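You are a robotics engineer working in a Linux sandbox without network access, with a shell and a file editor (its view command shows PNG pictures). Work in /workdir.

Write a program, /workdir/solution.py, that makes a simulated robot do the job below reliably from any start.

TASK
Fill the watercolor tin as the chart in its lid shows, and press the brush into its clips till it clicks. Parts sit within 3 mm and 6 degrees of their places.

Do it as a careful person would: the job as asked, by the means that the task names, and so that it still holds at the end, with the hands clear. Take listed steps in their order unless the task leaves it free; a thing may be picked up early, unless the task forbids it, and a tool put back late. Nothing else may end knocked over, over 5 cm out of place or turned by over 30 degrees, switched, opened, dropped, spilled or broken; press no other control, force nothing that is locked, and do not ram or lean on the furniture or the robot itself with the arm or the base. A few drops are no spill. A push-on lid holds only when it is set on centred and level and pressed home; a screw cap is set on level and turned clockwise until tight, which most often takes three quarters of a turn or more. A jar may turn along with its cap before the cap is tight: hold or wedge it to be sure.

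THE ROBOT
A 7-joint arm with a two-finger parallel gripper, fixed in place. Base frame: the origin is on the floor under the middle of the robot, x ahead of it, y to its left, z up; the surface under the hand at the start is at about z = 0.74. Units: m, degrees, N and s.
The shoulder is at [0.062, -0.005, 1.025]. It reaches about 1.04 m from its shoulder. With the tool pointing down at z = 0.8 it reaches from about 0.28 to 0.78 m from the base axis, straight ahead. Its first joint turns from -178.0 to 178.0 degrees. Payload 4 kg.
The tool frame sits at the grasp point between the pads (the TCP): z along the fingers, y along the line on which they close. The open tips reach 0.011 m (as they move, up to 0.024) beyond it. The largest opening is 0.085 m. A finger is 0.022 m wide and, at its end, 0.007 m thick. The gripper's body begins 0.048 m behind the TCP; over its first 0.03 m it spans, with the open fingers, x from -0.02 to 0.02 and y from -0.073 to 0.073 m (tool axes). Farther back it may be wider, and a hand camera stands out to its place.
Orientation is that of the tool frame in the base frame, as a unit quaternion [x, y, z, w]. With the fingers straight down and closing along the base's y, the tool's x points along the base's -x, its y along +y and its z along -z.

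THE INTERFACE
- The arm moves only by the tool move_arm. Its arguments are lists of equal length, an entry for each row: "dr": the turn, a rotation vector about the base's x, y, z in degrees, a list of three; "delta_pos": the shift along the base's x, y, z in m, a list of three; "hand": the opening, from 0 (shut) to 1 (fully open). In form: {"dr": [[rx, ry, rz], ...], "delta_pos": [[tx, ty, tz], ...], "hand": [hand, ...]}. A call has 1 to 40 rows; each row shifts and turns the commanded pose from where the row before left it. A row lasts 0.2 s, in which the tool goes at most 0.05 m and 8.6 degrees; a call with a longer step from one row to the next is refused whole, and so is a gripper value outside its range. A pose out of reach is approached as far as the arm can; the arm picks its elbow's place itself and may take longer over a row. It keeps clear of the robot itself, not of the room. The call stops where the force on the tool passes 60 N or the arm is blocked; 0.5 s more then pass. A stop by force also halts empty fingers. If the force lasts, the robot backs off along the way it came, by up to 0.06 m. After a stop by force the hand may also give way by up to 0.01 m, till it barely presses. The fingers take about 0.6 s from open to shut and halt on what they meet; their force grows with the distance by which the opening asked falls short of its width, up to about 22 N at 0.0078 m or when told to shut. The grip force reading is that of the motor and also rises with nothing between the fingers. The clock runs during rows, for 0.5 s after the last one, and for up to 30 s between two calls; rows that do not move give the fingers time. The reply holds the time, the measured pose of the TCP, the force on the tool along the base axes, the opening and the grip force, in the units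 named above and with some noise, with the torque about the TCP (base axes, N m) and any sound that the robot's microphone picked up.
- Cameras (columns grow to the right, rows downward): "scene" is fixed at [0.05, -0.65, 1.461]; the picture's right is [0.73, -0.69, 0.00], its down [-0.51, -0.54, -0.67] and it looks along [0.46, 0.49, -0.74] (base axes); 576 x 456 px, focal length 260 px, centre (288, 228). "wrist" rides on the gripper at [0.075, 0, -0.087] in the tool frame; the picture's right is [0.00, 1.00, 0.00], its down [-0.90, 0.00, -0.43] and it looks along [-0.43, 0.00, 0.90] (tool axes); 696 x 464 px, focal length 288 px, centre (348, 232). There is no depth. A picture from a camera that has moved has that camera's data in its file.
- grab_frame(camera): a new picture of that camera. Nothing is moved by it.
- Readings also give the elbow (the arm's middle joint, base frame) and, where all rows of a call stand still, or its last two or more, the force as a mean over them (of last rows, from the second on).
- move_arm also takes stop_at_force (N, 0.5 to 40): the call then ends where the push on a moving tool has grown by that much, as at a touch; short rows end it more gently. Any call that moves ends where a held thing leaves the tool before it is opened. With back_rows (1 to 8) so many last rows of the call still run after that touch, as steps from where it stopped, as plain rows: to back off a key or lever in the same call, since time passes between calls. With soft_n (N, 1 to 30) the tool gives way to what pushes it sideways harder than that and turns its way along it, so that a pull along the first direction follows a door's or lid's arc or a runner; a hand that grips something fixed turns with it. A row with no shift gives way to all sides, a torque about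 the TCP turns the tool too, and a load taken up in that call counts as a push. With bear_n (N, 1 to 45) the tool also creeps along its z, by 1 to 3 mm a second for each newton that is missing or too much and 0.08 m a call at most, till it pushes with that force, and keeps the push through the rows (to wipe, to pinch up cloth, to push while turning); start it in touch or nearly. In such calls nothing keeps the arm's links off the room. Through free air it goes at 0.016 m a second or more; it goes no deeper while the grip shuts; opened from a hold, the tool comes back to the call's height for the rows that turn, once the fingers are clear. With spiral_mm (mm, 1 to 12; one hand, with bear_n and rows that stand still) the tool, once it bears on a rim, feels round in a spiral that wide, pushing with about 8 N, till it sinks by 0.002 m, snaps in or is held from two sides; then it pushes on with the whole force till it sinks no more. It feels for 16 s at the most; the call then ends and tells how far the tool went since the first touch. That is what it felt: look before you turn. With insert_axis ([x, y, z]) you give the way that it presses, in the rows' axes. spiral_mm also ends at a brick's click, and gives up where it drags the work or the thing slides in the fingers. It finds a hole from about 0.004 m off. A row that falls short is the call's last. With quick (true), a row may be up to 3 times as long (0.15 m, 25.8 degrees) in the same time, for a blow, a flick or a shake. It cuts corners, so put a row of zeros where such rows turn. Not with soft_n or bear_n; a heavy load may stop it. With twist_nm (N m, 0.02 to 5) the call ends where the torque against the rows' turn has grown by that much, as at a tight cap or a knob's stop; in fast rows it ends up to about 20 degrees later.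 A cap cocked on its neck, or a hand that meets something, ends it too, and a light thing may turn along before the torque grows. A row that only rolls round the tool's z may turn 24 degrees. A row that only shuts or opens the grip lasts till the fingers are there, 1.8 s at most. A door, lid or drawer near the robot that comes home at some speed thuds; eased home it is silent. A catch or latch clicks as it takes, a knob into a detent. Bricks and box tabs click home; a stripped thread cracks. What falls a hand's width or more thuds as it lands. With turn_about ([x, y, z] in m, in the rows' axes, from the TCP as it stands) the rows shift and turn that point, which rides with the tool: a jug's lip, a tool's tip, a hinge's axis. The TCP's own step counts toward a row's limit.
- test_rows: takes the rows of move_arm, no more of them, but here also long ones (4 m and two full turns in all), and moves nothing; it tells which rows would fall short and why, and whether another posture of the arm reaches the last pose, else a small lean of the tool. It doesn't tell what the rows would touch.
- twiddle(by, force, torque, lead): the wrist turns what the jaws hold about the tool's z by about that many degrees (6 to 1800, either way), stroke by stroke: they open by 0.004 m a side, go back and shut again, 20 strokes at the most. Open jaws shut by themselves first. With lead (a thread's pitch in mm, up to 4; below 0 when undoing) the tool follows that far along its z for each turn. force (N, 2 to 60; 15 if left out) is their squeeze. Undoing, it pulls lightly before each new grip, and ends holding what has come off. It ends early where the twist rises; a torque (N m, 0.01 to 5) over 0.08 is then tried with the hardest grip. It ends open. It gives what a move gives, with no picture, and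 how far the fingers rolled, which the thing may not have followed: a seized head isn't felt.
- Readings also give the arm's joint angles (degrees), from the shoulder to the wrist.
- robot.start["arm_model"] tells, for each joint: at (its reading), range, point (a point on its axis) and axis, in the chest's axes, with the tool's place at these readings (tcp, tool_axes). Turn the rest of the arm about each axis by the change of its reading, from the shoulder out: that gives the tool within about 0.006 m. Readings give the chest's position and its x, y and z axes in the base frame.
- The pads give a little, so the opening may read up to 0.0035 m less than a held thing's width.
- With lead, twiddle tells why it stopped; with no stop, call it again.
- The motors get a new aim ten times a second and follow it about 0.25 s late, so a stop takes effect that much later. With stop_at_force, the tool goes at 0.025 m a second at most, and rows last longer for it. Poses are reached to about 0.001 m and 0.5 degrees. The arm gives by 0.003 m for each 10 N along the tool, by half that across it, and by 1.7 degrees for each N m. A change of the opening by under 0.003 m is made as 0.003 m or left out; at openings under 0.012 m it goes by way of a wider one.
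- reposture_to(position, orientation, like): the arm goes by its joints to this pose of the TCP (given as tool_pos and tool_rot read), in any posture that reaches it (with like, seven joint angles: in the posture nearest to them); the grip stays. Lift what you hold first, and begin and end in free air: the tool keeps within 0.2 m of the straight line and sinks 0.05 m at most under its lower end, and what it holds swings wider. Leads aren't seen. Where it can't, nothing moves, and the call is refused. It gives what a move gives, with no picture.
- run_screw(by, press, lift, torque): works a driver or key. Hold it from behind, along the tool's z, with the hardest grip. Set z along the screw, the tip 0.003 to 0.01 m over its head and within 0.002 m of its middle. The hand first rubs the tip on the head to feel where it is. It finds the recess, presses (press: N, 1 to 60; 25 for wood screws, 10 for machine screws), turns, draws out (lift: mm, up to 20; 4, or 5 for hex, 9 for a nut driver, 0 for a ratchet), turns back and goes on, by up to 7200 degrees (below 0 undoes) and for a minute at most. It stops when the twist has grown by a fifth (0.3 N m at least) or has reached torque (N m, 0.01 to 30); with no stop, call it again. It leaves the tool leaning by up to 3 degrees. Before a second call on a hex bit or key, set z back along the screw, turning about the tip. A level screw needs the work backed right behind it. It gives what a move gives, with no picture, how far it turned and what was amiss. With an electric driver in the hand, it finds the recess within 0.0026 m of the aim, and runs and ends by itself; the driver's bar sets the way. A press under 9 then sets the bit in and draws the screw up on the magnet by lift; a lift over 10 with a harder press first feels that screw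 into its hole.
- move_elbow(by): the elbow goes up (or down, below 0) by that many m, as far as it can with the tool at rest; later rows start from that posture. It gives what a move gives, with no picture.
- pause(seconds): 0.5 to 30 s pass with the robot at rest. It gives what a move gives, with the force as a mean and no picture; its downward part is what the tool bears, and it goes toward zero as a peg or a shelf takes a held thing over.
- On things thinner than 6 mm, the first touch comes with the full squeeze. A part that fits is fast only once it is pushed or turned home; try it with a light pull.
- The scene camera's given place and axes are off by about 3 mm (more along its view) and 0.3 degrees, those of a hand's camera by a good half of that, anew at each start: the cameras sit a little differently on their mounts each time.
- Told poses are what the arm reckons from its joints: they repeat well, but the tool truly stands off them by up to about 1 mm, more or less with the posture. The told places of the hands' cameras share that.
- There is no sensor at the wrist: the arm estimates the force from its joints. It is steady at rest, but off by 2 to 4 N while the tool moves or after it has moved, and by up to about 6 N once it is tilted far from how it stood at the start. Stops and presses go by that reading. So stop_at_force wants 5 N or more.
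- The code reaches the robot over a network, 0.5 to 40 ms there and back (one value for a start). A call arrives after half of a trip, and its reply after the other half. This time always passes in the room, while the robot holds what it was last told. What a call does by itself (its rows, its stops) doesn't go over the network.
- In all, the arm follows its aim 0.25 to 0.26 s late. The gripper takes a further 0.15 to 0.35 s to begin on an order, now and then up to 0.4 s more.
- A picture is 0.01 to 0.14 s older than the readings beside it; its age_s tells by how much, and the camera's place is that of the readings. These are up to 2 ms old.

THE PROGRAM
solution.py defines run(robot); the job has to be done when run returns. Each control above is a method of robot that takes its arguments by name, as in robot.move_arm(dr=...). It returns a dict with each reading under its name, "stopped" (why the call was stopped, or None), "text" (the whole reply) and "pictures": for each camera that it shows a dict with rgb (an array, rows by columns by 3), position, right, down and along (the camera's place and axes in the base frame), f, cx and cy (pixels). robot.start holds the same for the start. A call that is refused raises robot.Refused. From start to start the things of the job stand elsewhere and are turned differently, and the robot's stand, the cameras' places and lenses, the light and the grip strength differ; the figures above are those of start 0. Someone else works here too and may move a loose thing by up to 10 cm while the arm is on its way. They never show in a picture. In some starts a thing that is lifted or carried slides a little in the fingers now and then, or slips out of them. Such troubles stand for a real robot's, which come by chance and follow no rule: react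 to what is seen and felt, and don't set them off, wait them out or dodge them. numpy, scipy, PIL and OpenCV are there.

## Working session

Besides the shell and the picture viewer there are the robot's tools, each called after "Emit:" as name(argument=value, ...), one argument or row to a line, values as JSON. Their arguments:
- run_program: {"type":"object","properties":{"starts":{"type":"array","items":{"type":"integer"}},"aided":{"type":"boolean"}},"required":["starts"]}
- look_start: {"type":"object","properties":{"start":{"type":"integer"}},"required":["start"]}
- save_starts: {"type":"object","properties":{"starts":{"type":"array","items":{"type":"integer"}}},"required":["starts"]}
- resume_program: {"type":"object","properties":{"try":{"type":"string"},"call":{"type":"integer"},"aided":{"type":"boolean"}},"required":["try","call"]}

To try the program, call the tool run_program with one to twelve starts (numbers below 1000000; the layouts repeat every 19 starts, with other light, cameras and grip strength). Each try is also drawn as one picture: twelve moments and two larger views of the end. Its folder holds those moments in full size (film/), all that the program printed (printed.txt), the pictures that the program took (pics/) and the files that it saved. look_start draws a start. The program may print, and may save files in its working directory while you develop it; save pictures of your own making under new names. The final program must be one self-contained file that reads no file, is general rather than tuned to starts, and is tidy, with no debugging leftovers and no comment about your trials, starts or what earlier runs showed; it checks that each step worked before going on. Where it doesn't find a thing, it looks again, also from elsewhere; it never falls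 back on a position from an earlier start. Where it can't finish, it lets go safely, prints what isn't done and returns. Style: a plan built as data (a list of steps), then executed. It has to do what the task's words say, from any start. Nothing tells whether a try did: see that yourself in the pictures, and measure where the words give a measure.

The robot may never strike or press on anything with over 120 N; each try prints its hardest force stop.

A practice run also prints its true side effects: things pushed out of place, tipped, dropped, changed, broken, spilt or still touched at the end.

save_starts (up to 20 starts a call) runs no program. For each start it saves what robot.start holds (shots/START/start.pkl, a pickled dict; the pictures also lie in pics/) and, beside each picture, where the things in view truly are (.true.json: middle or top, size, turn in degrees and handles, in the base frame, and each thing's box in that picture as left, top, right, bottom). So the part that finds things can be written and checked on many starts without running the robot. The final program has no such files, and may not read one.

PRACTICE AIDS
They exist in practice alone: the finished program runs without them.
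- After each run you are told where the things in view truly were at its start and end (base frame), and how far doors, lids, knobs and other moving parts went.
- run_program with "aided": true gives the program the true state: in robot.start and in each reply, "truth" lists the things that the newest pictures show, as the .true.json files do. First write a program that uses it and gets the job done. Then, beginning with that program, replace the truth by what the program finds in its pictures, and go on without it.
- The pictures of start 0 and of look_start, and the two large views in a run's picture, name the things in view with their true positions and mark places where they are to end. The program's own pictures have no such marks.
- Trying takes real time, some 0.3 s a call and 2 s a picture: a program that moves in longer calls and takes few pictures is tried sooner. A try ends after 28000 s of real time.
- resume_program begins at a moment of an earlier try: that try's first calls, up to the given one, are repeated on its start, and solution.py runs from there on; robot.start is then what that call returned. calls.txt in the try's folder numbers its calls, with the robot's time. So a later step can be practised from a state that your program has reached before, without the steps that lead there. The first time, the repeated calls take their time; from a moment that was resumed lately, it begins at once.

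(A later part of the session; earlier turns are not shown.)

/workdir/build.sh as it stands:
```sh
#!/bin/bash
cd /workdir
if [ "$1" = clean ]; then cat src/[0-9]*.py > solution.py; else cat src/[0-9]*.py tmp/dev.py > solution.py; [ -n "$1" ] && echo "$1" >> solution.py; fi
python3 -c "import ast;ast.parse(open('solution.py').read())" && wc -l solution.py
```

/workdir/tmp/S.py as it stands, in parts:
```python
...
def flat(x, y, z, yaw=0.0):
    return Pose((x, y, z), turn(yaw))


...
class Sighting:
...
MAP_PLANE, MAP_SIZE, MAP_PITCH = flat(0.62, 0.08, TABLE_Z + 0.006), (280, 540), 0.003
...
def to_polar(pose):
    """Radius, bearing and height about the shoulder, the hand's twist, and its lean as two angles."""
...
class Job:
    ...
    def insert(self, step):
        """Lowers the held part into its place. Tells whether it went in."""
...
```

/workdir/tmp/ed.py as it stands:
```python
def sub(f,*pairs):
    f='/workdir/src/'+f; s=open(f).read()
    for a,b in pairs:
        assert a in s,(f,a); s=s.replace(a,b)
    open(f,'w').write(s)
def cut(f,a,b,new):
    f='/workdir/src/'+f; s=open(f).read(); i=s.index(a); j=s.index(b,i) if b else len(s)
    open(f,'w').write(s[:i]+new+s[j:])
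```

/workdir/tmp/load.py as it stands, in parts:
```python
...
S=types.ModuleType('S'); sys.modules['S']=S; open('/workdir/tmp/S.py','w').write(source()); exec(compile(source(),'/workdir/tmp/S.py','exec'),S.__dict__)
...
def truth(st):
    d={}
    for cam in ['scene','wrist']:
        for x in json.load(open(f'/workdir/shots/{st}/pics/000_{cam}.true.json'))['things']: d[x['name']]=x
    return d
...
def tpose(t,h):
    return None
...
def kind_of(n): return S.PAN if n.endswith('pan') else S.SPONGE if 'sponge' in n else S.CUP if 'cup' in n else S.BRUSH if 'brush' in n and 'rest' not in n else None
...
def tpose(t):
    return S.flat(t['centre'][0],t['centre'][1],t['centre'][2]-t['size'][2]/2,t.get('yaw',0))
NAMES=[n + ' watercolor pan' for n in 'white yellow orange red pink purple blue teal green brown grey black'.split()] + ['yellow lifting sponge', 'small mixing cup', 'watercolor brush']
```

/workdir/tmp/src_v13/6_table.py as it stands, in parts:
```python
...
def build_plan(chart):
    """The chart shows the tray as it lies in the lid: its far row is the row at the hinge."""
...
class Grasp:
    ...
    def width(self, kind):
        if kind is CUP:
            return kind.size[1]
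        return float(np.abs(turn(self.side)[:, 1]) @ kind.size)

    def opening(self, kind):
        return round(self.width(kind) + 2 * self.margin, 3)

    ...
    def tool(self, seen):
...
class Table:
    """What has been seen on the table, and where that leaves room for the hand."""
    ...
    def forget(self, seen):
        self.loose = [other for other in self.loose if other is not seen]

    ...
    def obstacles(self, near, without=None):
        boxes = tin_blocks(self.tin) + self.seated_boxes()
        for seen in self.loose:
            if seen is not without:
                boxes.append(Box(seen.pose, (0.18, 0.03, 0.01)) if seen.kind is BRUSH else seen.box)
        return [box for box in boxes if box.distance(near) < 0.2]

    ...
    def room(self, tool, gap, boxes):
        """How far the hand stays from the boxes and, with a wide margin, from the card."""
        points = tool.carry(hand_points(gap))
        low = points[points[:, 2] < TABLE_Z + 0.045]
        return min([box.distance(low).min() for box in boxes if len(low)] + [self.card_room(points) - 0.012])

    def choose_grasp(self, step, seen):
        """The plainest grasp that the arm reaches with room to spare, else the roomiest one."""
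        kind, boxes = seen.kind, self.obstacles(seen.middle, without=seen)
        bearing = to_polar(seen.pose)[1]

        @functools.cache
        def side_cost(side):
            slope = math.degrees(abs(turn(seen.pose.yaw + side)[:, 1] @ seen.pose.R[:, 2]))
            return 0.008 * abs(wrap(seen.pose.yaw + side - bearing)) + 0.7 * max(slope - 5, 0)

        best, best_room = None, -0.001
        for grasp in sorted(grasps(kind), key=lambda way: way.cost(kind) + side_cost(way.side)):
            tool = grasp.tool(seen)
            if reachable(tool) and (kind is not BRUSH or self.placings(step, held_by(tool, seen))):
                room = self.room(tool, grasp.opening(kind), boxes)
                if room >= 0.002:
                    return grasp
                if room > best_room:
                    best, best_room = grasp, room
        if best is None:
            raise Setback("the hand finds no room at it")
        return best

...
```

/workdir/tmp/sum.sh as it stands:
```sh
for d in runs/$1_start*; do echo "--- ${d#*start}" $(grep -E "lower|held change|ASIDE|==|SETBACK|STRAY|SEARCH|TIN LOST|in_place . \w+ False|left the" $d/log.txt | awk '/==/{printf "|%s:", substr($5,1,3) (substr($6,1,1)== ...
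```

View /workdir/tmp/o.png

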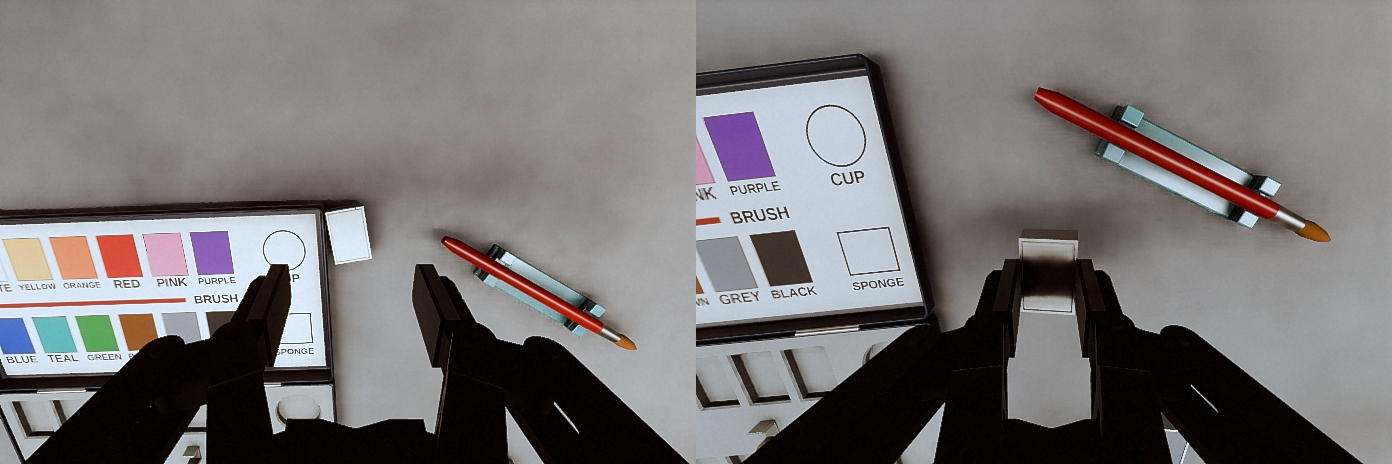

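```bash
cd /workdir && ls shots | tr '\n' ' '; python3 - <<'E'
import sys; sys.path.insert(0,'tmp')
from ed import *
sub('6_table.py',('room = self.room(tool, grasp.opening(kind), boxes)','room = min(self.room(tool, gap, boxes) for gap in (grasp.opening(kind), round(grasp.width(kind), 3)))'))
E
cd tmp; cat > t35.py <<'E'
from load import *
import time,sys
from multiprocessing import Pool
def work(st):
    T=truth(st); tt=T['watercolor tin']; plan=S.build_plan([np.ones(3)]*12); out=[]
    tb=S.Table(S.flat(*tt['centre'][:2],.74,tt['yaw']),np.ones(S.MAP_SIZE[::-1],np.float32),plan)
    parts={n:S.Sighting(kind_of(n),tpose(T[n]) if 'brush' not in n else S.flat(*T[n]['centre'][:2],T[n]['centre'][2]-.005,T[n]['yaw'])) for n in NAMES if n in T}
    tb.loose=list(parts.values())
    for n,step in zip(NAMES,plan):
        if n not in parts: out.append(f'{st} {n} missing'); continue
        s=parts[n]; t0=time.process_time()
        try:
            g=tb.choose_grasp(step,s); b=tb.obstacles(s.middle,s); rm=[1000*tb.room(g.tool(s),x,b) for x in (g.opening(s.kind),round(g.width(s.kind),3))]
            if min(rm)<4 or g.roll and n!=NAMES[14] or g.side%90 and n!=NAMES[13] or g.higher: out.append(f'{st} {n[:9]} {list(vars(g).values())} r {S.to_polar(s.pose)[0]:.3f} room {np.round(rm,1)} cpu {time.process_time()-t0:.1f}')
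        except S.Setback as e: out.append(f'{st} {n} NO ROOM')
        tb.forget(s); tb.seated.append(step)
    return out
for o in Pool(2).map(work,[int(d) for d in sorted(__import__('os').listdir('/workdir/shots'),key=int)]):
    for l in o: print(l)
E
python3 t35.py
```

```text
0 1 10 11 12 13 14 15 16 17 18 19 2 20 21 22 23 24 25 26 27 28 29 3 30 31 32 33 34 35 36 37 38 4 5 6 7 8 9 2 teal watercolor pan missing
4 white wat [170, 16, -6, 0, 0, 0.006] r 0.755 room [3.8 3.8] cpu 0.2
4 teal wate [180, 41, 6, 0, 0, 0.006] r 0.877 room [43.5 47.6] cpu 0.1
9 teal wate [270, 0, -6, 0, 0, 0.006] r 0.742 room [6.4 8. ] cpu 0.0
13 grey wate [0, 0, 0, 0, 0.003, 0.0035] r 0.628 room [2.4 2. ] cpu 0.1
23 white wat [170, 16, -6, 0, 0, 0.006] r 0.755 room [3.8 3.8] cpu 0.2
23 teal wate [180, 41, 6, 0, 0, 0.006] r 0.877 room [43.5 47.6] cpu 0.1
28 teal wate [270, 0, -6, 0, 0, 0.006] r 0.742 room [6.4 8. ] cpu 0.0
32 grey wate [0, 0, 0, 0, 0.003, 0.0035] r 0.628 room [2.4 2. ] cpu 0.0
```

```bash
cd /workdir && ./build.sh
```

```text
1550 solution.py
```

Emit:
run_program(
  starts=[23,32,28,34,35,36,37,38],
  aided=true,
)

```text
start 23: the program ran to its end; ended at 547 s after 421 calls; force stops 0; side effects: none; picture: runs/021_start23/film.png
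truly, at the start (base frame, m): watercolor tin middle [0.61, 0.247, 0.75], turned -88.0 degrees; teal watercolor pan middle [0.698, 0.599, 0.747], turned 180.0 degrees; red watercolor pan middle [0.521, 0.508, 0.747], turned -33.0 degrees; black watercolor pan middle [0.402, 0.357, 0.747], turned -28.0 degrees; yellow watercolor pan middle [0.693, 0.47, 0.747], turned 167.0 degrees; pink watercolor pan middle [0.439, 0.253, 0.747], turned -90.0 degrees; brown watercolor pan middle [0.585, 0.468, 0.747], turned 115.0 degrees; green watercolor pan middle [0.414, 0.173, 0.747], turned -19.0 degrees; white watercolor pan middle [0.811, 0.093, 0.747], turned -81.0 degrees; purple watercolor pan middle [0.497, -0.153, 0.747], turned -120.0 degrees; orange watercolor pan middle [0.463, 0.093, 0.747], turned -65.0 degrees; grey watercolor pan middle [0.572, -0.042, 0.747], turned 78.0 degrees; blue watercolor pan middle [0.616, -0.259, 0.747], turned 126.0 degrees; small mixing cup middle [0.561, 0.022, 0.749], turned 24.0 degrees; yellow lifting sponge middle [0.628, 0.705, 0.749], turned -100.0 degrees; watercolor brush middle [0.763, -0.051, 0.754], turned -120.0 degrees
truly, at the end (base frame, m): watercolor tin middle [0.609, 0.247, 0.75], turned -88.0 degrees; teal watercolor pan middle [0.565, 0.328, 0.753], turned -88.0 degrees; red watercolor pan middle [0.649, 0.261, 0.753], turned 92.0 degrees; black watercolor pan middle [0.57, 0.188, 0.753], turned 92.0 degrees; yellow watercolor pan middle [0.647, 0.331, 0.753], turned -88.0 degrees; pink watercolor pan middle [0.651, 0.226, 0.753], turned -88.0 degrees; brown watercolor pan middle [0.568, 0.258, 0.753], turned 92.0 degrees; green watercolor pan middle [0.566, 0.293, 0.753], turned 92.0 degrees; white watercolor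 pan middle [0.645, 0.366, 0.753], turned 92.0 degrees; purple watercolor pan middle [0.652, 0.192, 0.753], turned -88.0 degrees; orange watercolor pan middle [0.648, 0.296, 0.753], turned 92.0 degrees; grey watercolor pan middle [0.569, 0.223, 0.753], turned 92.0 degrees; blue watercolor pan middle [0.563, 0.363, 0.753], turned -88.0 degrees; small mixing cup middle [0.655, 0.137, 0.754], turned 116.0 degrees; yellow lifting sponge middle [0.573, 0.134, 0.754], turned -88.0 degrees; watercolor brush middle [0.608, 0.277, 0.758], turned -88.0 degrees
truly, parts that move: watercolor tin lid turns from 0 (shut) to 180 (open) degrees: 180 at the start, 180 to 180 on the way, 180 at the end

start 32: the program ran to its end; ended at 556 s after 436 calls; force stops 0; side effects: none; picture: runs/021_start32/film.png
truly, at the start (base frame, m): watercolor tin middle [0.613, 0.101, 0.75], turned -83.0 degrees; teal watercolor pan middle [0.393, 0.201, 0.747], turned 178.0 degrees; red watercolor pan middle [0.445, 0.433, 0.747], turned 76.0 degrees; black watercolor pan middle [0.649, 0.387, 0.747], turned -52.0 degrees; yellow watercolor pan middle [0.412, 0.372, 0.747], turned 105.0 degrees; pink watercolor pan middle [0.574, 0.423, 0.747], turned 101.0 degrees; brown watercolor pan middle [0.689, 0.328, 0.747], turned 5.0 degrees; green watercolor pan middle [0.394, -0.156, 0.747], turned 58.0 degrees; white watercolor pan middle [0.646, -0.331, 0.747], turned 5.0 degrees; purple watercolor pan middle [0.44, 0.002, 0.747], turned 54.0 degrees; orange watercolor pan middle [0.529, -0.337, 0.747], turned -178.0 degrees; grey watercolor pan middle [0.681, -0.112, 0.747], turned -73.0 degrees; blue watercolor pan middle [0.813, -0.076, 0.747], turned 78.0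 degrees; small mixing cup middle [0.732, -0.389, 0.749], turned -167.0 degrees; yellow lifting sponge middle [0.644, 0.462, 0.749], turned -41.0 degrees; watercolor brush middle [0.607, -0.19, 0.754], turned -107.0 degrees
truly, at the end (base frame, m): watercolor tin middle [0.613, 0.1, 0.75], turned -83.0 degrees; teal watercolor pan middle [0.561, 0.177, 0.753], turned -83.0 degrees; red watercolor pan middle [0.652, 0.119, 0.753], turned 97.0 degrees; black watercolor pan middle [0.579, 0.038, 0.753], turned 97.0 degrees; yellow watercolor pan middle [0.643, 0.188, 0.753], turned 97.0 degrees; pink watercolor pan middle [0.656, 0.084, 0.753], turned 97.0 degrees; brown watercolor pan middle [0.57, 0.108, 0.753], turned -83.0 degrees; green watercolor pan middle [0.566, 0.143, 0.753], turned 97.0 degrees; white watercolor pan middle [0.639, 0.223, 0.753], turned 97.0 degrees; purple watercolor pan middle [0.661, 0.049, 0.753], turned -83.0 degrees; orange watercolor pan middle [0.647, 0.153, 0.753], turned -83.0 degrees; grey watercolor pan middle [0.575, 0.074, 0.753], turned 98.0 degrees; blue watercolor pan middle [0.557, 0.212, 0.753], turned 98.0 degrees; small mixing cup middle [0.668, -0.005, 0.754], turned 141.0 degrees; yellow lifting sponge middle [0.587, -0.015, 0.754], turned -83.0 degrees; watercolor brush middle [0.609, 0.13, 0.757], turned -83.0 degrees

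start 28: the program ran to its end; ended at 524 s after 413 calls; force stops 0; side effects: none; picture: runs/021_start28/film.png
truly, at the start (base frame, m): watercolor tin middle [0.597, 0.169, 0.75], turned -90.0 degrees; teal watercolor pan middle [0.721, 0.336, 0.747], turned -164.0 degrees; red watercolor pan middle [0.471, 0.142, 0.747], turned 80.0 degrees; black watercolor pan middle [0.622, 0.382, 0.747], turned -113.0 degrees; yellow watercolor pan middle [0.389, 0.451, 0.747], turned 6.0 degrees; pink watercolor pan middle [0.413, 0.377, 0.747], turned 24.0 degrees; brown watercolor pan middle [0.478, 0.47, 0.747], turned 162.0 degrees; green watercolor pan middle [0.731, -0.299, 0.747], turned 63.0 degrees; white watercolor pan middle [0.554, -0.133, 0.747], turned 78.0 degrees; purple watercolor pan middle [0.936, 0.005, 0.747], turned -169.0 degrees; orange watercolor pan middle [0.379, 0.022, 0.747], turned 96.0 degrees; grey watercolor pan middle [0.62, -0.036, 0.747], turned -117.0 degrees; blue watercolor pan middle [0.61, -0.178, 0.747], turned -179.0 degrees; small mixing cup middle [0.458, -0.232, 0.749], turned 133.0 degrees; yellow lifting sponge middle [0.677, 0.654, 0.749], turned -59.0 degrees; watercolor brush middle [0.725, -0.124, 0.754], turned -87.0 degrees
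truly, at the end (base frame, m): watercolor tin middle [0.597, 0.169, 0.75], turned -90.0 degrees; teal watercolor pan middle [0.557, 0.252, 0.753], turned -90.0 degrees; red watercolor pan middle [0.638, 0.181, 0.753], turned 90.0 degrees; black watercolor pan middle [0.555, 0.112, 0.753], turned -90.0 degrees; yellow watercolor pan middle [0.639, 0.251, 0.753], turned 89.0 degrees; pink watercolor pan middle [0.638, 0.146, 0.753], turned 89.0 degrees; brown watercolor pan middle [0.556, 0.182, 0.753], turned -91.0 degrees; green watercolor pan middle [0.557, 0.217, 0.753], turned 90.0 degrees; white watercolor pan middle [0.639, 0.286, 0.753], turned -90.0 degrees; purple watercolor pan middle [0.638, 0.112, 0.753], turned -90.0 degrees; orange watercolor pan middle [0.639, 0.216, 0.753], turned -91.0 degrees; grey watercolor pan middle [0.556, 0.147, 0.753], turned -91.0 degrees; blue watercolor pan middle [0.557, 0.287, 0.753], turned -90.0 degrees; small mixing cup middle [0.637, 0.058, 0.754], turned -108.0 degrees; yellow lifting sponge middle [0.556, 0.059, 0.754], turned -90.0 degrees; watercolor brush middle [0.597, 0.199, 0.757], turned -90.0 degrees

start 34: the program ran to its end; ended at 463 s after 379 calls; force stops 0; side effects: none; picture: runs/021_start34/film.png
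truly, at the start (base frame, m): watercolor tin middle [0.553, 0.069, 0.75], turned 174.0 degrees; teal watercolor pan middle [0.6, 0.349, 0.747], turned -104.0 degrees; red watercolor pan middle [0.628, 0.43, 0.747], turned 35.0 degrees; black watercolor pan middle [0.646, 0.28, 0.747], turned -109.0 degrees; yellow watercolor pan middle [0.668, 0.345, 0.747], turned 78.0 degrees; pink watercolor pan middle [0.547, 0.365, 0.747], turned -169.0 degrees; brown watercolor pan middle [0.375, 0.2, 0.747], turned -3.0 degrees; green watercolor pan middle [0.679, 0.196, 0.747], turned 152.0 degrees; white watercolor pan middle [0.872, -0.128, 0.747], turned 28.0 degrees; purple watercolor pan middle [0.589, -0.277, 0.747], turned 83.0 degrees; orange watercolor pan middle [0.484, -0.196, 0.747], turned 40.0 degrees; grey watercolor pan middle [0.539, -0.42, 0.747], turned 119.0 degrees; blue watercolor pan middle [0.615, -0.205, 0.747], turned -13.0 degrees; small mixing cup middle [0.783, -0.014, 0.749], turned 178.0 degrees; yellow lifting sponge middle [0.727, 0.287, 0.749], turned 139.0 degrees; watercolor brush middle [0.72, -0.264, 0.754], turned -89.0 degrees
truly, at the end (base frame, m): watercolor tin middle [0.553, 0.069, 0.75], turned 174.0 degrees; teal watercolor pan middle [0.64, 0.1, 0.753], turned 174.0 degrees; red watercolor pan middle [0.562, 0.027, 0.753], turned -6.0 degrees; black watercolor pan middle [0.501, 0.116, 0.753], turned 174.0 degrees; yellow watercolor pan middle [0.631, 0.019, 0.753], turned -7.0 degrees; pink watercolor pan middle [0.527, 0.031, 0.753], turned 174.0 degrees; brown watercolor pan middle [0.571, 0.109, 0.753], turned -7.0 degrees; green watercolor pan middle [0.606, 0.104, 0.753], turned 174.0 degrees; white watercolor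 pan middle [0.666, 0.015, 0.753], turned -7.0 degrees; purple watercolor pan middle [0.492, 0.034, 0.753], turned 174.0 degrees; orange watercolor pan middle [0.596, 0.023, 0.753], turned -7.0 degrees; grey watercolor pan middle [0.536, 0.112, 0.753], turned 174.0 degrees; blue watercolor pan middle [0.675, 0.096, 0.753], turned -7.0 degrees; small mixing cup middle [0.438, 0.041, 0.754], turned 172.0 degrees; yellow lifting sponge middle [0.447, 0.123, 0.754], turned -6.0 degrees; watercolor brush middle [0.583, 0.066, 0.757], turned 174.0 degrees

start 35: the program ran to its end; ended at 552 s after 430 calls; force stops 0; side effects: none; picture: runs/021_start35/film.png
truly, at the start (base frame, m): watercolor tin middle [0.563, 0.079, 0.75], turned 111.0 degrees; teal watercolor pan middle [0.356, 0.268, 0.747], turned 174.0 degrees; red watercolor pan middle [0.463, 0.402, 0.747], turned -78.0 degrees; black watercolor pan middle [0.611, 0.358, 0.747], turned 110.0 degrees; yellow watercolor pan middle [0.638, 0.301, 0.747], turned -86.0 degrees; pink watercolor pan middle [0.659, 0.567, 0.747], turned -59.0 degrees; brown watercolor pan middle [0.529, 0.42, 0.747], turned 167.0 degrees; green watercolor pan middle [0.619, -0.237, 0.747], turned -76.0 degrees; white watercolor pan middle [0.722, -0.066, 0.747], turned 82.0 degrees; purple watercolor pan middle [0.501, -0.223, 0.747], turned 67.0 degrees; orange watercolor pan middle [0.636, -0.396, 0.747], turned 24.0 degrees; grey watercolor pan middle [0.537, -0.32, 0.747], turned 69.0 degrees; blue watercolor pan middle [0.627, -0.136, 0.747], turned 115.0 degrees; small mixing cup middle [0.838, -0.075, 0.749], turned -11.0 degrees; yellow lifting sponge middle [0.745, 0.092, 0.749], turned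 -14.0 degrees; watercolor brush middle [0.699, -0.224, 0.754], turned -88.0 degrees
truly, at the end (base frame, m): watercolor tin middle [0.562, 0.079, 0.75], turned 111.0 degrees; teal watercolor pan middle [0.631, 0.016, 0.753], turned 111.0 degrees; red watercolor pan middle [0.528, 0.052, 0.753], turned 111.0 degrees; black watercolor pan middle [0.58, 0.146, 0.753], turned -69.0 degrees; yellow watercolor pan middle [0.553, -0.013, 0.753], turned 111.0 degrees; pink watercolor pan middle [0.516, 0.084, 0.753], turned 110.0 degrees; brown watercolor pan middle [0.605, 0.081, 0.753], turned 111.0 degrees; green watercolor pan middle [0.618, 0.048, 0.753], turned -69.0 degrees; white watercolor pan middle [0.566, -0.046, 0.753], turned -70.0 degrees; purple watercolor pan middle [0.504, 0.117, 0.753], turned 111.0 degrees; orange watercolor pan middle [0.541, 0.019, 0.753], turned -69.0 degrees; grey watercolor pan middle [0.593, 0.114, 0.753], turned 111.0 degrees; blue watercolor pan middle [0.643, -0.017, 0.753], turned 111.0 degrees; small mixing cup middle [0.484, 0.168, 0.754], turned -168.0 degrees; yellow lifting sponge middle [0.561, 0.197, 0.754], turned 111.0 degrees; watercolor brush middle [0.573, 0.051, 0.757], turned 111.0 degrees
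truly, parts that move: watercolor tin lid turns from 0 (shut) to 180 (open) degrees: 180 at the start, 180 to 180 on the way, 180 at the end

start 36: the program ran to its end; ended at 549 s after 439 calls; force stops 0; side effects: none; picture: runs/021_start36/film.png
truly, at the start (base frame, m): watercolor tin middle [0.595, 0.067, 0.75], turned -90.0 degrees; teal watercolor pan middle [0.481, 0.091, 0.747], turned 74.0 degrees; red watercolor pan middle [0.444, 0.235, 0.747], turned 156.0 degrees; black watercolor pan middle [0.619, 0.405, 0.747], turned -174.0 degrees; yellow watercolor pan middle [0.444, -0.03, 0.747], turned -134.0 degrees; pink watercolor pan middle [0.574, 0.321, 0.747], turned 42.0 degrees; brown watercolor pan middle [0.652, 0.254, 0.747], turned -67.0 degrees; green watercolor pan middle [0.555, -0.323, 0.747], turned 25.0 degrees; white watercolor pan middle [0.811, -0.165, 0.747], turned -74.0 degrees; purple watercolor pan middle [0.715, -0.13, 0.747], turned -86.0 degrees; orange watercolor pan middle [0.462, -0.253, 0.747], turned 38.0 degrees; grey watercolor pan middle [0.378, -0.041, 0.747], turned -95.0 degrees; blue watercolor pan middle [0.491, -0.188, 0.747], turned -111.0 degrees; small mixing cup middle [0.761, -0.329, 0.749], turned -6.0 degrees; yellow lifting sponge middle [0.406, 0.327, 0.749], turned -6.0 degrees; watercolor brush middle [0.67, -0.258, 0.754], turned -113.0 degrees
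truly, at the end (base frame, m): watercolor tin middle [0.595, 0.067, 0.75], turned -90.0 degrees; teal watercolor pan middle [0.555, 0.15, 0.753], turned 90.0 degrees; red watercolor pan middle [0.636, 0.079, 0.753], turned -90.0 degrees; black watercolor pan middle [0.554, 0.01, 0.753], turned -90.0 degrees; yellow watercolor pan middle [0.637, 0.15, 0.753], turned -90.0 degrees; pink watercolor pan middle [0.637, 0.044, 0.753], turned 90.0 degrees; brown watercolor pan middle [0.555, 0.08, 0.753], turned -90.0 degrees; green watercolor pan middle [0.555, 0.114, 0.753], turned 90.0 degrees; white watercolor pan middle [0.636, 0.184, 0.753], turned 90.0 degrees; purple watercolor pan middle [0.636, 0.01, 0.753], turned 90.0 degrees; orange watercolor pan middle [0.636, 0.115, 0.753], turned 90.0 degrees; grey watercolor pan middle [0.554, 0.045, 0.753], turned 90.0 degrees; blue watercolor pan middle [0.555, 0.185, 0.753], turned 90.0 degrees; small mixing cup middle [0.636, -0.045, 0.754], turned -67.0 degrees; yellow lifting sponge middle [0.555, -0.045, 0.754], turned -90.0 degrees; watercolor brush middle [0.595, 0.097, 0.757], turned -90.0 degrees

start 37: the program ran to its end; ended at 508 s after 404 calls; force stops 0; side effects: none; picture: runs/021_start37/film.png
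truly, at the start (base frame, m): watercolor tin middle [0.561, 0.089, 0.75], turned -110.0 degrees; teal watercolor pan middle [0.353, 0.305, 0.747], turned 119.0 degrees; red watercolor pan middle [0.686, 0.341, 0.747], turned 30.0 degrees; black watercolor pan middle [0.537, 0.447, 0.747], turned -163.0 degrees; yellow watercolor pan middle [0.597, 0.364, 0.747], turned 53.0 degrees; pink watercolor pan middle [0.543, 0.311, 0.747], turned 83.0 degrees; brown watercolor pan middle [0.485, 0.29, 0.747], turned 36.0 degrees; green watercolor pan middle [0.536, -0.116, 0.747], turned -91.0 degrees; white watercolor pan middle [0.581, -0.182, 0.747], turned -20.0 degrees; purple watercolor pan middle [0.842, -0.187, 0.747], turned -107.0 degrees; orange watercolor pan middle [0.411, -0.118, 0.747], turned 174.0 degrees; grey watercolor pan middle [0.585, -0.496, 0.747], turned -122.0 degrees; blue watercolor pan middle [0.784, -0.185, 0.747], turned 16.0 degrees; small mixing cup middle [0.582, -0.281, 0.749], turned 161.0 degrees; yellow lifting sponge middle [0.554, 0.529, 0.749], turned -35.0 degrees; watercolor brush middle [0.688, -0.215, 0.754], turned -62.0 degrees
truly, at the end (base frame, m): watercolor tin middle [0.561, 0.089, 0.75], turned -110.0 degrees; teal watercolor pan middle [0.551, 0.181, 0.753], turned 70.0 degrees; red watercolor pan middle [0.605, 0.088, 0.753], turned 70.0 degrees; black watercolor pan middle [0.503, 0.05, 0.753], turned -110.0 degrees; yellow watercolor pan middle [0.628, 0.153, 0.753], turned 70.0 degrees; pink watercolor pan middle [0.592, 0.055, 0.753], turned 70.0 degrees; brown watercolor pan middle [0.527, 0.116, 0.753], turned 70.0 degrees; green watercolor pan middle [0.539, 0.148, 0.753], turned 70.0 degrees; white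 watercolor pan middle [0.64, 0.186, 0.753], turned 70.0 degrees; purple watercolor pan middle [0.58, 0.021, 0.753], turned -110.0 degrees; orange watercolor pan middle [0.616, 0.12, 0.753], turned -111.0 degrees; grey watercolor pan middle [0.515, 0.082, 0.753], turned 70.0 degrees; blue watercolor pan middle [0.562, 0.214, 0.753], turned 70.0 degrees; small mixing cup middle [0.563, -0.029, 0.754], turned -99.0 degrees; yellow lifting sponge middle [0.485, -0.001, 0.754], turned 70.0 degrees; watercolor brush middle [0.571, 0.117, 0.757], turned -110.0 degrees

start 38: the program ran to its end; ended at 522 s after 415 calls; force stops 0; side effects: none; picture: runs/021_start38/film.png
truly, at the start (base frame, m): watercolor tin middle [0.585, -0.035, 0.75], turned -88.0 degrees; teal watercolor pan middle [0.414, -0.097, 0.747], turned 72.0 degrees; red watercolor pan middle [0.579, 0.171, 0.747], turned 151.0 degrees; black watercolor pan middle [0.638, 0.24, 0.747], turned -134.0 degrees; yellow watercolor pan middle [0.451, 0.11, 0.747], turned -16.0 degrees; pink watercolor pan middle [0.671, 0.422, 0.747], turned -110.0 degrees; brown watercolor pan middle [0.718, 0.172, 0.747], turned -120.0 degrees; green watercolor pan middle [0.556, -0.454, 0.747], turned 20.0 degrees; white watercolor pan middle [0.535, -0.26, 0.747], turned 19.0 degrees; purple watercolor pan middle [0.454, -0.395, 0.747], turned -76.0 degrees; orange watercolor pan middle [0.827, -0.228, 0.747], turned -141.0 degrees; grey watercolor pan middle [0.656, -0.228, 0.747], turned -32.0 degrees; blue watercolor pan middle [0.586, -0.356, 0.747], turned 36.0 degrees; small mixing cup middle [0.388, -0.366, 0.749], turned -96.0 degrees; yellow lifting sponge middle [0.542, 0.238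, 0.749], turned 97.0 degrees; watercolor brush middle [0.715, -0.376, 0.754], turned -77.0 degrees
truly, at the end (base frame, m): watercolor tin middle [0.584, -0.035, 0.75], turned -88.0 degrees; teal watercolor pan middle [0.54, 0.046, 0.753], turned 92.0 degrees; red watercolor pan middle [0.625, -0.02, 0.753], turned 92.0 degrees; black watercolor pan middle [0.546, -0.093, 0.753], turned 93.0 degrees; yellow watercolor pan middle [0.622, 0.05, 0.753], turned 92.0 degrees; pink watercolor pan middle [0.626, -0.055, 0.753], turned 93.0 degrees; brown watercolor pan middle [0.543, -0.024, 0.753], turned -88.0 degrees; green watercolor pan middle [0.542, 0.012, 0.753], turned -87.0 degrees; white watercolor pan middle [0.62, 0.085, 0.753], turned 93.0 degrees; purple watercolor pan middle [0.627, -0.09, 0.753], turned -88.0 degrees; orange watercolor pan middle [0.623, 0.015, 0.753], turned 93.0 degrees; grey watercolor pan middle [0.544, -0.058, 0.753], turned -88.0 degrees; blue watercolor pan middle [0.538, 0.081, 0.753], turned 93.0 degrees; small mixing cup middle [0.63, -0.143, 0.754], turned -134.0 degrees; yellow lifting sponge middle [0.548, -0.147, 0.754], turned -88.0 degrees; watercolor brush middle [0.583, -0.005, 0.757], turned -88.0 degrees
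```

```bash
cd /workdir && tmp/sum.sh 021; grep -h -E "END" runs/021*/log.txt
```

```text
[421 t547 p95] END cpu 32 tin q [0.37  0.512 0.89 ]
[413 t524 p91] END cpu 30 tin q [0.3   0.435 0.87 ]
[436 t556 p92] END cpu 31 tin q [0.36  0.586 0.93 ]
[379 t463 p88] END cpu 29 tin q [0.38 0.52 0.88]
[430 t552 p94] END cpu 30 tin q [0.38  0.609 0.905]
[439 t549 p93] END cpu 29 tin q [0.5  0.6  0.93]
[404 t508 p89] END cpu 30 tin q [0.3   0.404 0.88 ]
[415 t522 p87] END cpu 29 tin q [0.39  0.441 0.92 ]
bash: tmp/sum.sh: Permission denied
```

```bash
cd /workdir && bash tmp/sum.sh 021; grep -h -E "STOP.*(snap|click|thud)" runs/021*/log.txt | cut -c1-140; cat > tmp/judge.py <<'E'
"""judges pasted end truth"""
E
ls runs/021_start23; head -c 600 runs/021_start23/calls.txt; tail -3 runs/021_start23/calls.txt
```

```text
--- 23 |whi: 3.0 1.9|yel: A 2.4 0.9|ora: 1.2|red: 0.9|pin: 0.8|pur: [is not between the]|pur: ? 0.5|blu: 5.0 0.9|tea: A 2.7 1.3|gre: 1.2|bro: 0.9|gre: 0.9|bla: 0.8|yelS: A 2.7 0.7|sma: 0.4|wat: 1.8
--- 28 |whi: 1.3|yel: 1.3|ora: 1.2|red: 1.1|pin: 1.7|pur: A 1.2 1.0|blu: 1.7|tea: A 2.0 1.9|gre: A 1.1 1.4|bro: 1.4|gre: 1.1|bla: 0.7|yelS: A 1.7 -0.9|sma: 0.7|wat: 0.6
--- 32 |whi: 0.6|yel: 1.0|ora: 1.3|red: SLIP SLIP [arm was stopped: stopped] A|red: ? 1.0|pin: 1.2|pur: 1.2|blu: A 1.0 1.5|tea: 1.2|gre: 0.9|bro: 6.1 5.6 1.0|gre: 1.2|bla: 1.0|yelS: A 0.2 0.3|sma: 0.6|wat: -0.0
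--- 34 |whi: A 3.0 0.4|yel: 1.1|ora: [is not between the]|ora: ? -0.1|red: 0.0|pin: 0.5|pur: -0.3|blu: 1.4|tea: 1.5|gre: -0.0|bro: 3.5 -0.0|gre: -0.0|bla: 0.2|yelS: 0.3|sma: 0.2|wat: 0.5
--- 35 |whi: 1.5|yel: 1.3|ora: 1.2|red: 1.3|pin: A 1.9 1.6|pur: 1.0|blu: 1.2|tea: 1.8|gre: 1.4|bro: 1.2|gre: 1.4|bla: 0.8|yelS: -0.3|sma: A 1.2 [does not go into]|sma: 0.5|wat: 0.0
--- 36 |whi: A -0.3 1.5|yel: 0.2|ora: 1.4|red: 1.1|pin: 0.9|pur: 0.9|blu: 1.2|tea: 1.2|gre: 1.4|bro: [is not between the]|bro: ? 2.0|gre: 1.5|bla: 0.3|yelS: 5.6 6.0 5.0 6.2 6.2 6.5 2.7|sma: 1.3|wat: 1.3
--- 37 |whi: 1.5|yel: 0.9|ora: 0.9|red: A 0.6 1.1|pin: 0.6|pur: A 1.4 0.9|blu: 1.0|tea: 1.5|gre: 0.9|bro: 0.7|gre: 0.8|bla: 0.1|yelS: A 0.8 -0.3|sma: -0.3|wat: 0.2
--- 38 |whi: 0.1|yel: 1.4|ora: A 1.5 0.9|red: 0.6|pin: 1.0|pur: SLIP SLIP [arm was stopped: stopped]|pur: ? 1.1|blu: 1.3|tea: 1.7|gre: 1.1|bro: 0.6|gre: 1.3|bla: 0.5|yelS: -0.1|sma: 1.1|wat: 0.4
[406 t533 p89]     STOP None snap [-0.6, 0.2, 2.8] [0.6078, 0.2768, 0.7801]
[398 t509 p85]     STOP None snap [-3.3, -0.1, 10.9] [0.5981, 0.1998, 0.7791]
[421 t542 p86]     STOP None snap [-4.5, -0.2, 11.9] [0.6096, 0.1298, 0.7793]
[364 t452 p82]     STOP None snap [0.2, -1.5, 6.4] [0.5829, 0.0652, 0.7787]
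[415 t538 p88]     STOP None snap [-3.2, -2.3, 11.4] [0.5732, 0.0502, 0.7786]
[424 t535 p87]     STOP None snap [-2.2, -2.4, 11.5] [0.5956, 0.0992, 0.7792]
[389 t493 p83]     STOP None snap [-0.9, 0.4, 4.1] [0.5717, 0.1168, 0.7791]
[402 t510 p81]     STOP None snap [-4.4, -0.1, 14.1] [0.5836, -0.0019, 0.7861]
calls.txt
film
film.png
log.txt
moves.txt
pics
printed.txt
rec.pkl
solution.py
1 1.2 s move_arm
2 8.9 s reposture_to
3 9.8 s move_arm
4 9.8 s grab_frame
5 11.6 s move_arm
6 11.6 s grab_frame
7 13.4 s move_arm
8 13.4 s grab_frame
9 15.2 s move_arm
10 15.2 s grab_frame
11 16.7 s move_arm
12 16.8 s grab_frame
13 18.7 s move_arm
14 18.7 s grab_frame
15 20.9 s move_arm
16 20.9 s grab_frame
17 22.9 s move_arm
18 22.9 s grab_frame
19 24.2 s move_arm
20 24.3 s grab_frame
21 26.4 s move_arm
22 26.4 s grab_frame
23 28.3 s move_arm
24 28.4 s grab_frame
25 30.3 s move_arm
26 30.3 s grab_frame
27 32.3 s move_arm
28 32.3 s grab_frame
29 46.6 s move_arm
30 46.7 s grab_frame
31 48.1 s m419 545.2 s grab_frame
420 547.2 s move_arm
421 547.2 s grab_frame
```

```bash
cd /workdir && grep -A26 "== yellow lifting" runs/021_start36/log.txt | cut -c1-175; echo; grep -A12 -m1 "== small" runs/021_start35/log.txt | cut -c1-175; echo;  grep -A12 -m1 "== red" runs/021_start32/log.txt | cut -c1-175; echo; grep -A12 -m1 "== white" runs/021_start23/log.txt | cut -c1-175; grep -A8 -m1 "== watercolor brush" runs/021_start38/log.txt | cut -c1-175
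```

```text
[312 t406 p65] == yellow lifting sponge
[312 t406 p65]   grasp [180, 0, 0, 0, 0, 0.006] r 0.477 room 137.1 cpu 0.0
[314 t410 p66]   seen [405.4 327.  749.1] 173.7 q 1.0 truth ([0.406, 0.327, 0.749], -6.0, 0) mis False
[314 t410 p66]   grasp [180, 0, 0, 0, 0, 0.006] r 0.478 room 136.0 cpu 0.0
[317 t415 p66]   lower -0.8 drift [-0.2 -0.1] F 2.4
[322 t423 p67]   held change [-0.8 -0.  -1.3] [ 0.   0.1 -0. ] gap 0.0201 mid [553.6 -44.6 781.3] truth ([0.554, -0.044, 0.781], -90.0, 2)
[329 t431 p67]     STOP row 7: F None [1.1, 0.2, 0.3] [0.5542, -0.0422, 0.7825]
[329 t431 p67]   lower 5.6 drift [0.6 0.4] F 0.3
[331 t432 p68]   held change [-0.4  0.   0.6] [ 0.1  0.3 -0. ] gap 0.0201 mid [552.9 -43.9 782.7] truth ([0.553, -0.044, 0.782], -90.0, 1)
[334 t436 p68]     STOP row 7: F None [-0.7, 0.1, 0.1] [0.5545, -0.0413, 0.7826]
[334 t436 p68]   lower 6.0 drift [ 0.5 -0.4] F 0.1
[336 t437 p69]   held change [ 0.9 -0.  -0.7] [ 0.   0.4 -0. ] gap 0.0201 mid [553.1 -40.8 782. ] truth ([0.553, -0.041, 0.783], -90.0, 2)
[343 t444 p69]     STOP row 7: F None [-0.2, 0.9, 1.6] [0.5538, -0.0447, 0.7822]
[343 t444 p69]   lower 5.0 drift [-0.   0.1] F 1.6
[345 t445 p70]   held change [-1.  -0.   1.4] [0.  0.2 0. ] gap 0.0201 mid [553.1 -46.3 784. ] truth ([0.553, -0.046, 0.783], -90.0, 2)
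[347 t448 p70]     STOP row 7: F None [0.6, -1.7, -1.2] [0.5555, -0.0426, 0.7818]
[347 t448 p70]   lower 6.2 drift [ 0.4 -0.1] F -1.2
[349 t449 p71]   held change [0.  0.  0.1] [ 0.2  0.  -0. ] gap 0.0201 mid [554.9 -43.4 782.2] truth ([0.555, -0.043, 0.781], -90.0, 3)
[356 t457 p71]     STOP row 7: F None [1.8, 0.3, 3.2] [0.5528, -0.0421, 0.782]
[356 t457 p71]   lower 6.2 drift [0.2 0.3] F 3.2
[358 t458 p72]   held change [-0.1 -0.   0.2] [-0.1  0.   0. ] gap 0.0201 mid [552.5 -43.3 782.8] truth ([0.553, -0.043, 0.782], -90.0, 2)
[363 t464 p72]     STOP row 7: F None [0.7, 0.4, 5.1] [0.5531, -0.0402, 0.782]
[363 t464 p72]   lower 6.5 drift [-0.8 -0.4] F 5.1
[365 t464 p73]   held change [-0.4  0.  -2.9] [-0.1  1.   0. ] gap 0.0201 mid [553.9 -41.  779.1] truth ([0.554, -0.04, 0.777], -90.0, 2)
[372 t472 p73]     STOP row 7: F None [-0.1, 1.7, 5.3] [0.5545, -0.0449, 0.7811]
[372 t472 p73]   lower 2.7 drift [0.8 0.5] F 5.3
[377 t476 p75]   in_place 2 sponge True [ 0.9 -0.4 -0.8] [ 1.3 -3.7 -2.6] q 0.79 mis 0 truth ([0.555, -0.045, 0.754], -90.0, 0) yellow

[331 t429 p67] == small mixing cup
[331 t429 p67]   grasp [0, 16, 0, 0, 0, 0.006] r 0.78 room 101.7 cpu 0.1
[333 t433 p68]   seen [837.1 -76.7 749. ] 0.0 q 0.96 truth ([0.838, -0.075, 0.749], -11.0, 0) mis False
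[333 t433 p68]   grasp [0, 16, 0, 0, 0, 0.006] r 0.778 room 105.1 cpu 0.1
[337 t438 p68]   lower -0.8 drift [ 0.1 -0.1] F 0.7
[342 t451 p69]   held change [ 0.5 -0.   0.6] [ 0.   0.5 -0.1] gap 0.0355 mid [484.4 167.  783.5] truth ([0.484, 0.168, 0.783], 99.0, 1)
[342 t451 p69]   ASIDE
[344 t453 p70]   held change [-0. -0. -0.] [ 0.   0.2 -0.1] gap 0.0355 mid [427.7 238.8 782.5] truth ([0.427, 0.24, 0.782], 111.0, 0)
[346 t456 p70]   lower 1.2 drift [-0.2  0.5] F 2.3
[360 t469 p76]   survey_tin [562.1  77.3 740. ] [110.8   0.    0. ] 6
[360 t469 p76]   SETBACK it does not go into its place
[362 t472 p76] == small mixing cup
[362 t472 p76]   grasp [270, 0, 0, 0, 0, 0.006] r 0.44 room 16.5 cpu 0.0

[84 t118 p25] == red watercolor pan
[84 t118 p25]   grasp [0, 0, 0, 0, 0, 0.006] r 0.582 room 65.8 cpu 0.0
[86 t121 p26]   seen [445.  432.9 748.1] 76.6 q 1.0 truth ([0.445, 0.433, 0.747], 76.0, 0) mis 0.11
[86 t121 p26]   grasp [0, 0, 0, 0, 0, 0.006] r 0.582 room 65.5 cpu 0.0
[89 t127 p26]   lower -0.4 drift [-0.3 -0.1] F 2.1
[92 t131 p26]     STOP row 3: the held thing left the tool None [0.2, 3.0, 1.2] [0.445, 0.4327, 0.8023]
[92 t131 p26]   SETBACK the arm was stopped: stopped in row 3: the held thing left the tool; the commanded pose is now the measured one
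[93 t132 p26]   ASIDE
[97 t136 p27] == red watercolor pan
[97 t136 p27]   SEARCH [0.44375612 0.37722332 0.7733779 ]
[99 t137 p28]   grasp [0, 0, 0, 0, 0, 0.006] r 0.582 room 65.2 cpu 0.0
[101 t140 p29]   seen [445.7 432.6 748.2] 73.4 q 1.0 truth ([0.446, 0.433, 0.747], 73.0, 0) mis 0.11
[101 t140 p29]   grasp [0, 0, 0, 0, 0, 0.006] r 0.582 room 64.7 cpu 0.0

[28 t32 p13] == white watercolor pan
[28 t32 p13]   grasp [190, 10, 6, -0.005, 0, 0.006] r 0.755 room 3.4 cpu 0.3
[30 t47 p14]   seen [811.2  93.2 747.7] 99.4 q 1.0 truth ([0.811, 0.093, 0.747], -81.0, 0) mis 0.03
[30 t47 p14]   grasp [190, 10, 6, -0.005, 0, 0.006] r 0.756 room 3.7 cpu 0.3
[35 t53 p14]   lower 0.4 drift [0.4 0.2] F -1.4
[40 t62 p15]   held change [-0.8 -0.   0.8] [-1.2  0.2  0.1] gap 0.0392 mid [646.9 365.8 780.7] truth ([0.647, 0.365, 0.779], 89.0, 6)
[47 t70 p15]   lower 3.0 drift [-0.3  1. ] F 3.7
[49 t71 p16]   held change [ 1.   0.1 -0.9] [-1.  -0.2  0.1] gap 0.0389 mid [646.8 365.8 780.1] truth ([0.647, 0.366, 0.779], 91.0, 6)
[51 t74 p16]   lower 1.9 drift [-0.5  1.2] F 3.1
[56 t79 p18]   in_place 2 pan True [ 0.8 -0.1  1.1] [-0.3 -0.3  0.7] q 0.82 mis 0.01 truth ([0.646, 0.366, 0.753], 92.0, 0) white 
[56 t79 p18] == yellow watercolor pan
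[56 t79 p18]   grasp [270, 21, 0, 0, 0, 0.006] r 0.79 room 9.7 cpu 0.0
[58 t81 p19]   seen [693.7 469.9 748.4] 166.5 q 0.99 truth ([0.693, 0.47, 0.747], 167.0, 0) mis 0.03
[366 t469 p79] == watercolor brush
[366 t469 p79]   grasp [0, 6, 8, 0, 0, 0.006] r 0.751 room 376.4 cpu 0.0
[368 t474 p80]   seen [ 714.5 -376.1  754.3] -77.4 q 0.98 truth ([0.715, -0.376, 0.754], -77.0, 11) mis False
[368 t474 p80]   grasp [0, 6, 8, 0, 0, 0.006] r 0.751 room 375.3 cpu 0.0
[372 t480 p80]   lower -0.2 drift [-0.3  0.3] F 0.8
[377 t487 p81]   held change [-0.1 -0.1  0.7] [-0.1  0.2  0. ] gap 0.0101 mid [583.1  -4.3 778.5] truth ([0.583, -0.005, 0.779], -87.0, 1)
[383 t494 p81]   lower 0.4 drift [-0.4 -0.5] F 1.1
[397 t507 p81]     STOP row 6: F None [-0.2, -0.2, 1.1] [0.5831, -0.0016, 0.7869]
[397 t507 p81]   lower 3.7 drift [-0.2  0.5] F 1.1
```

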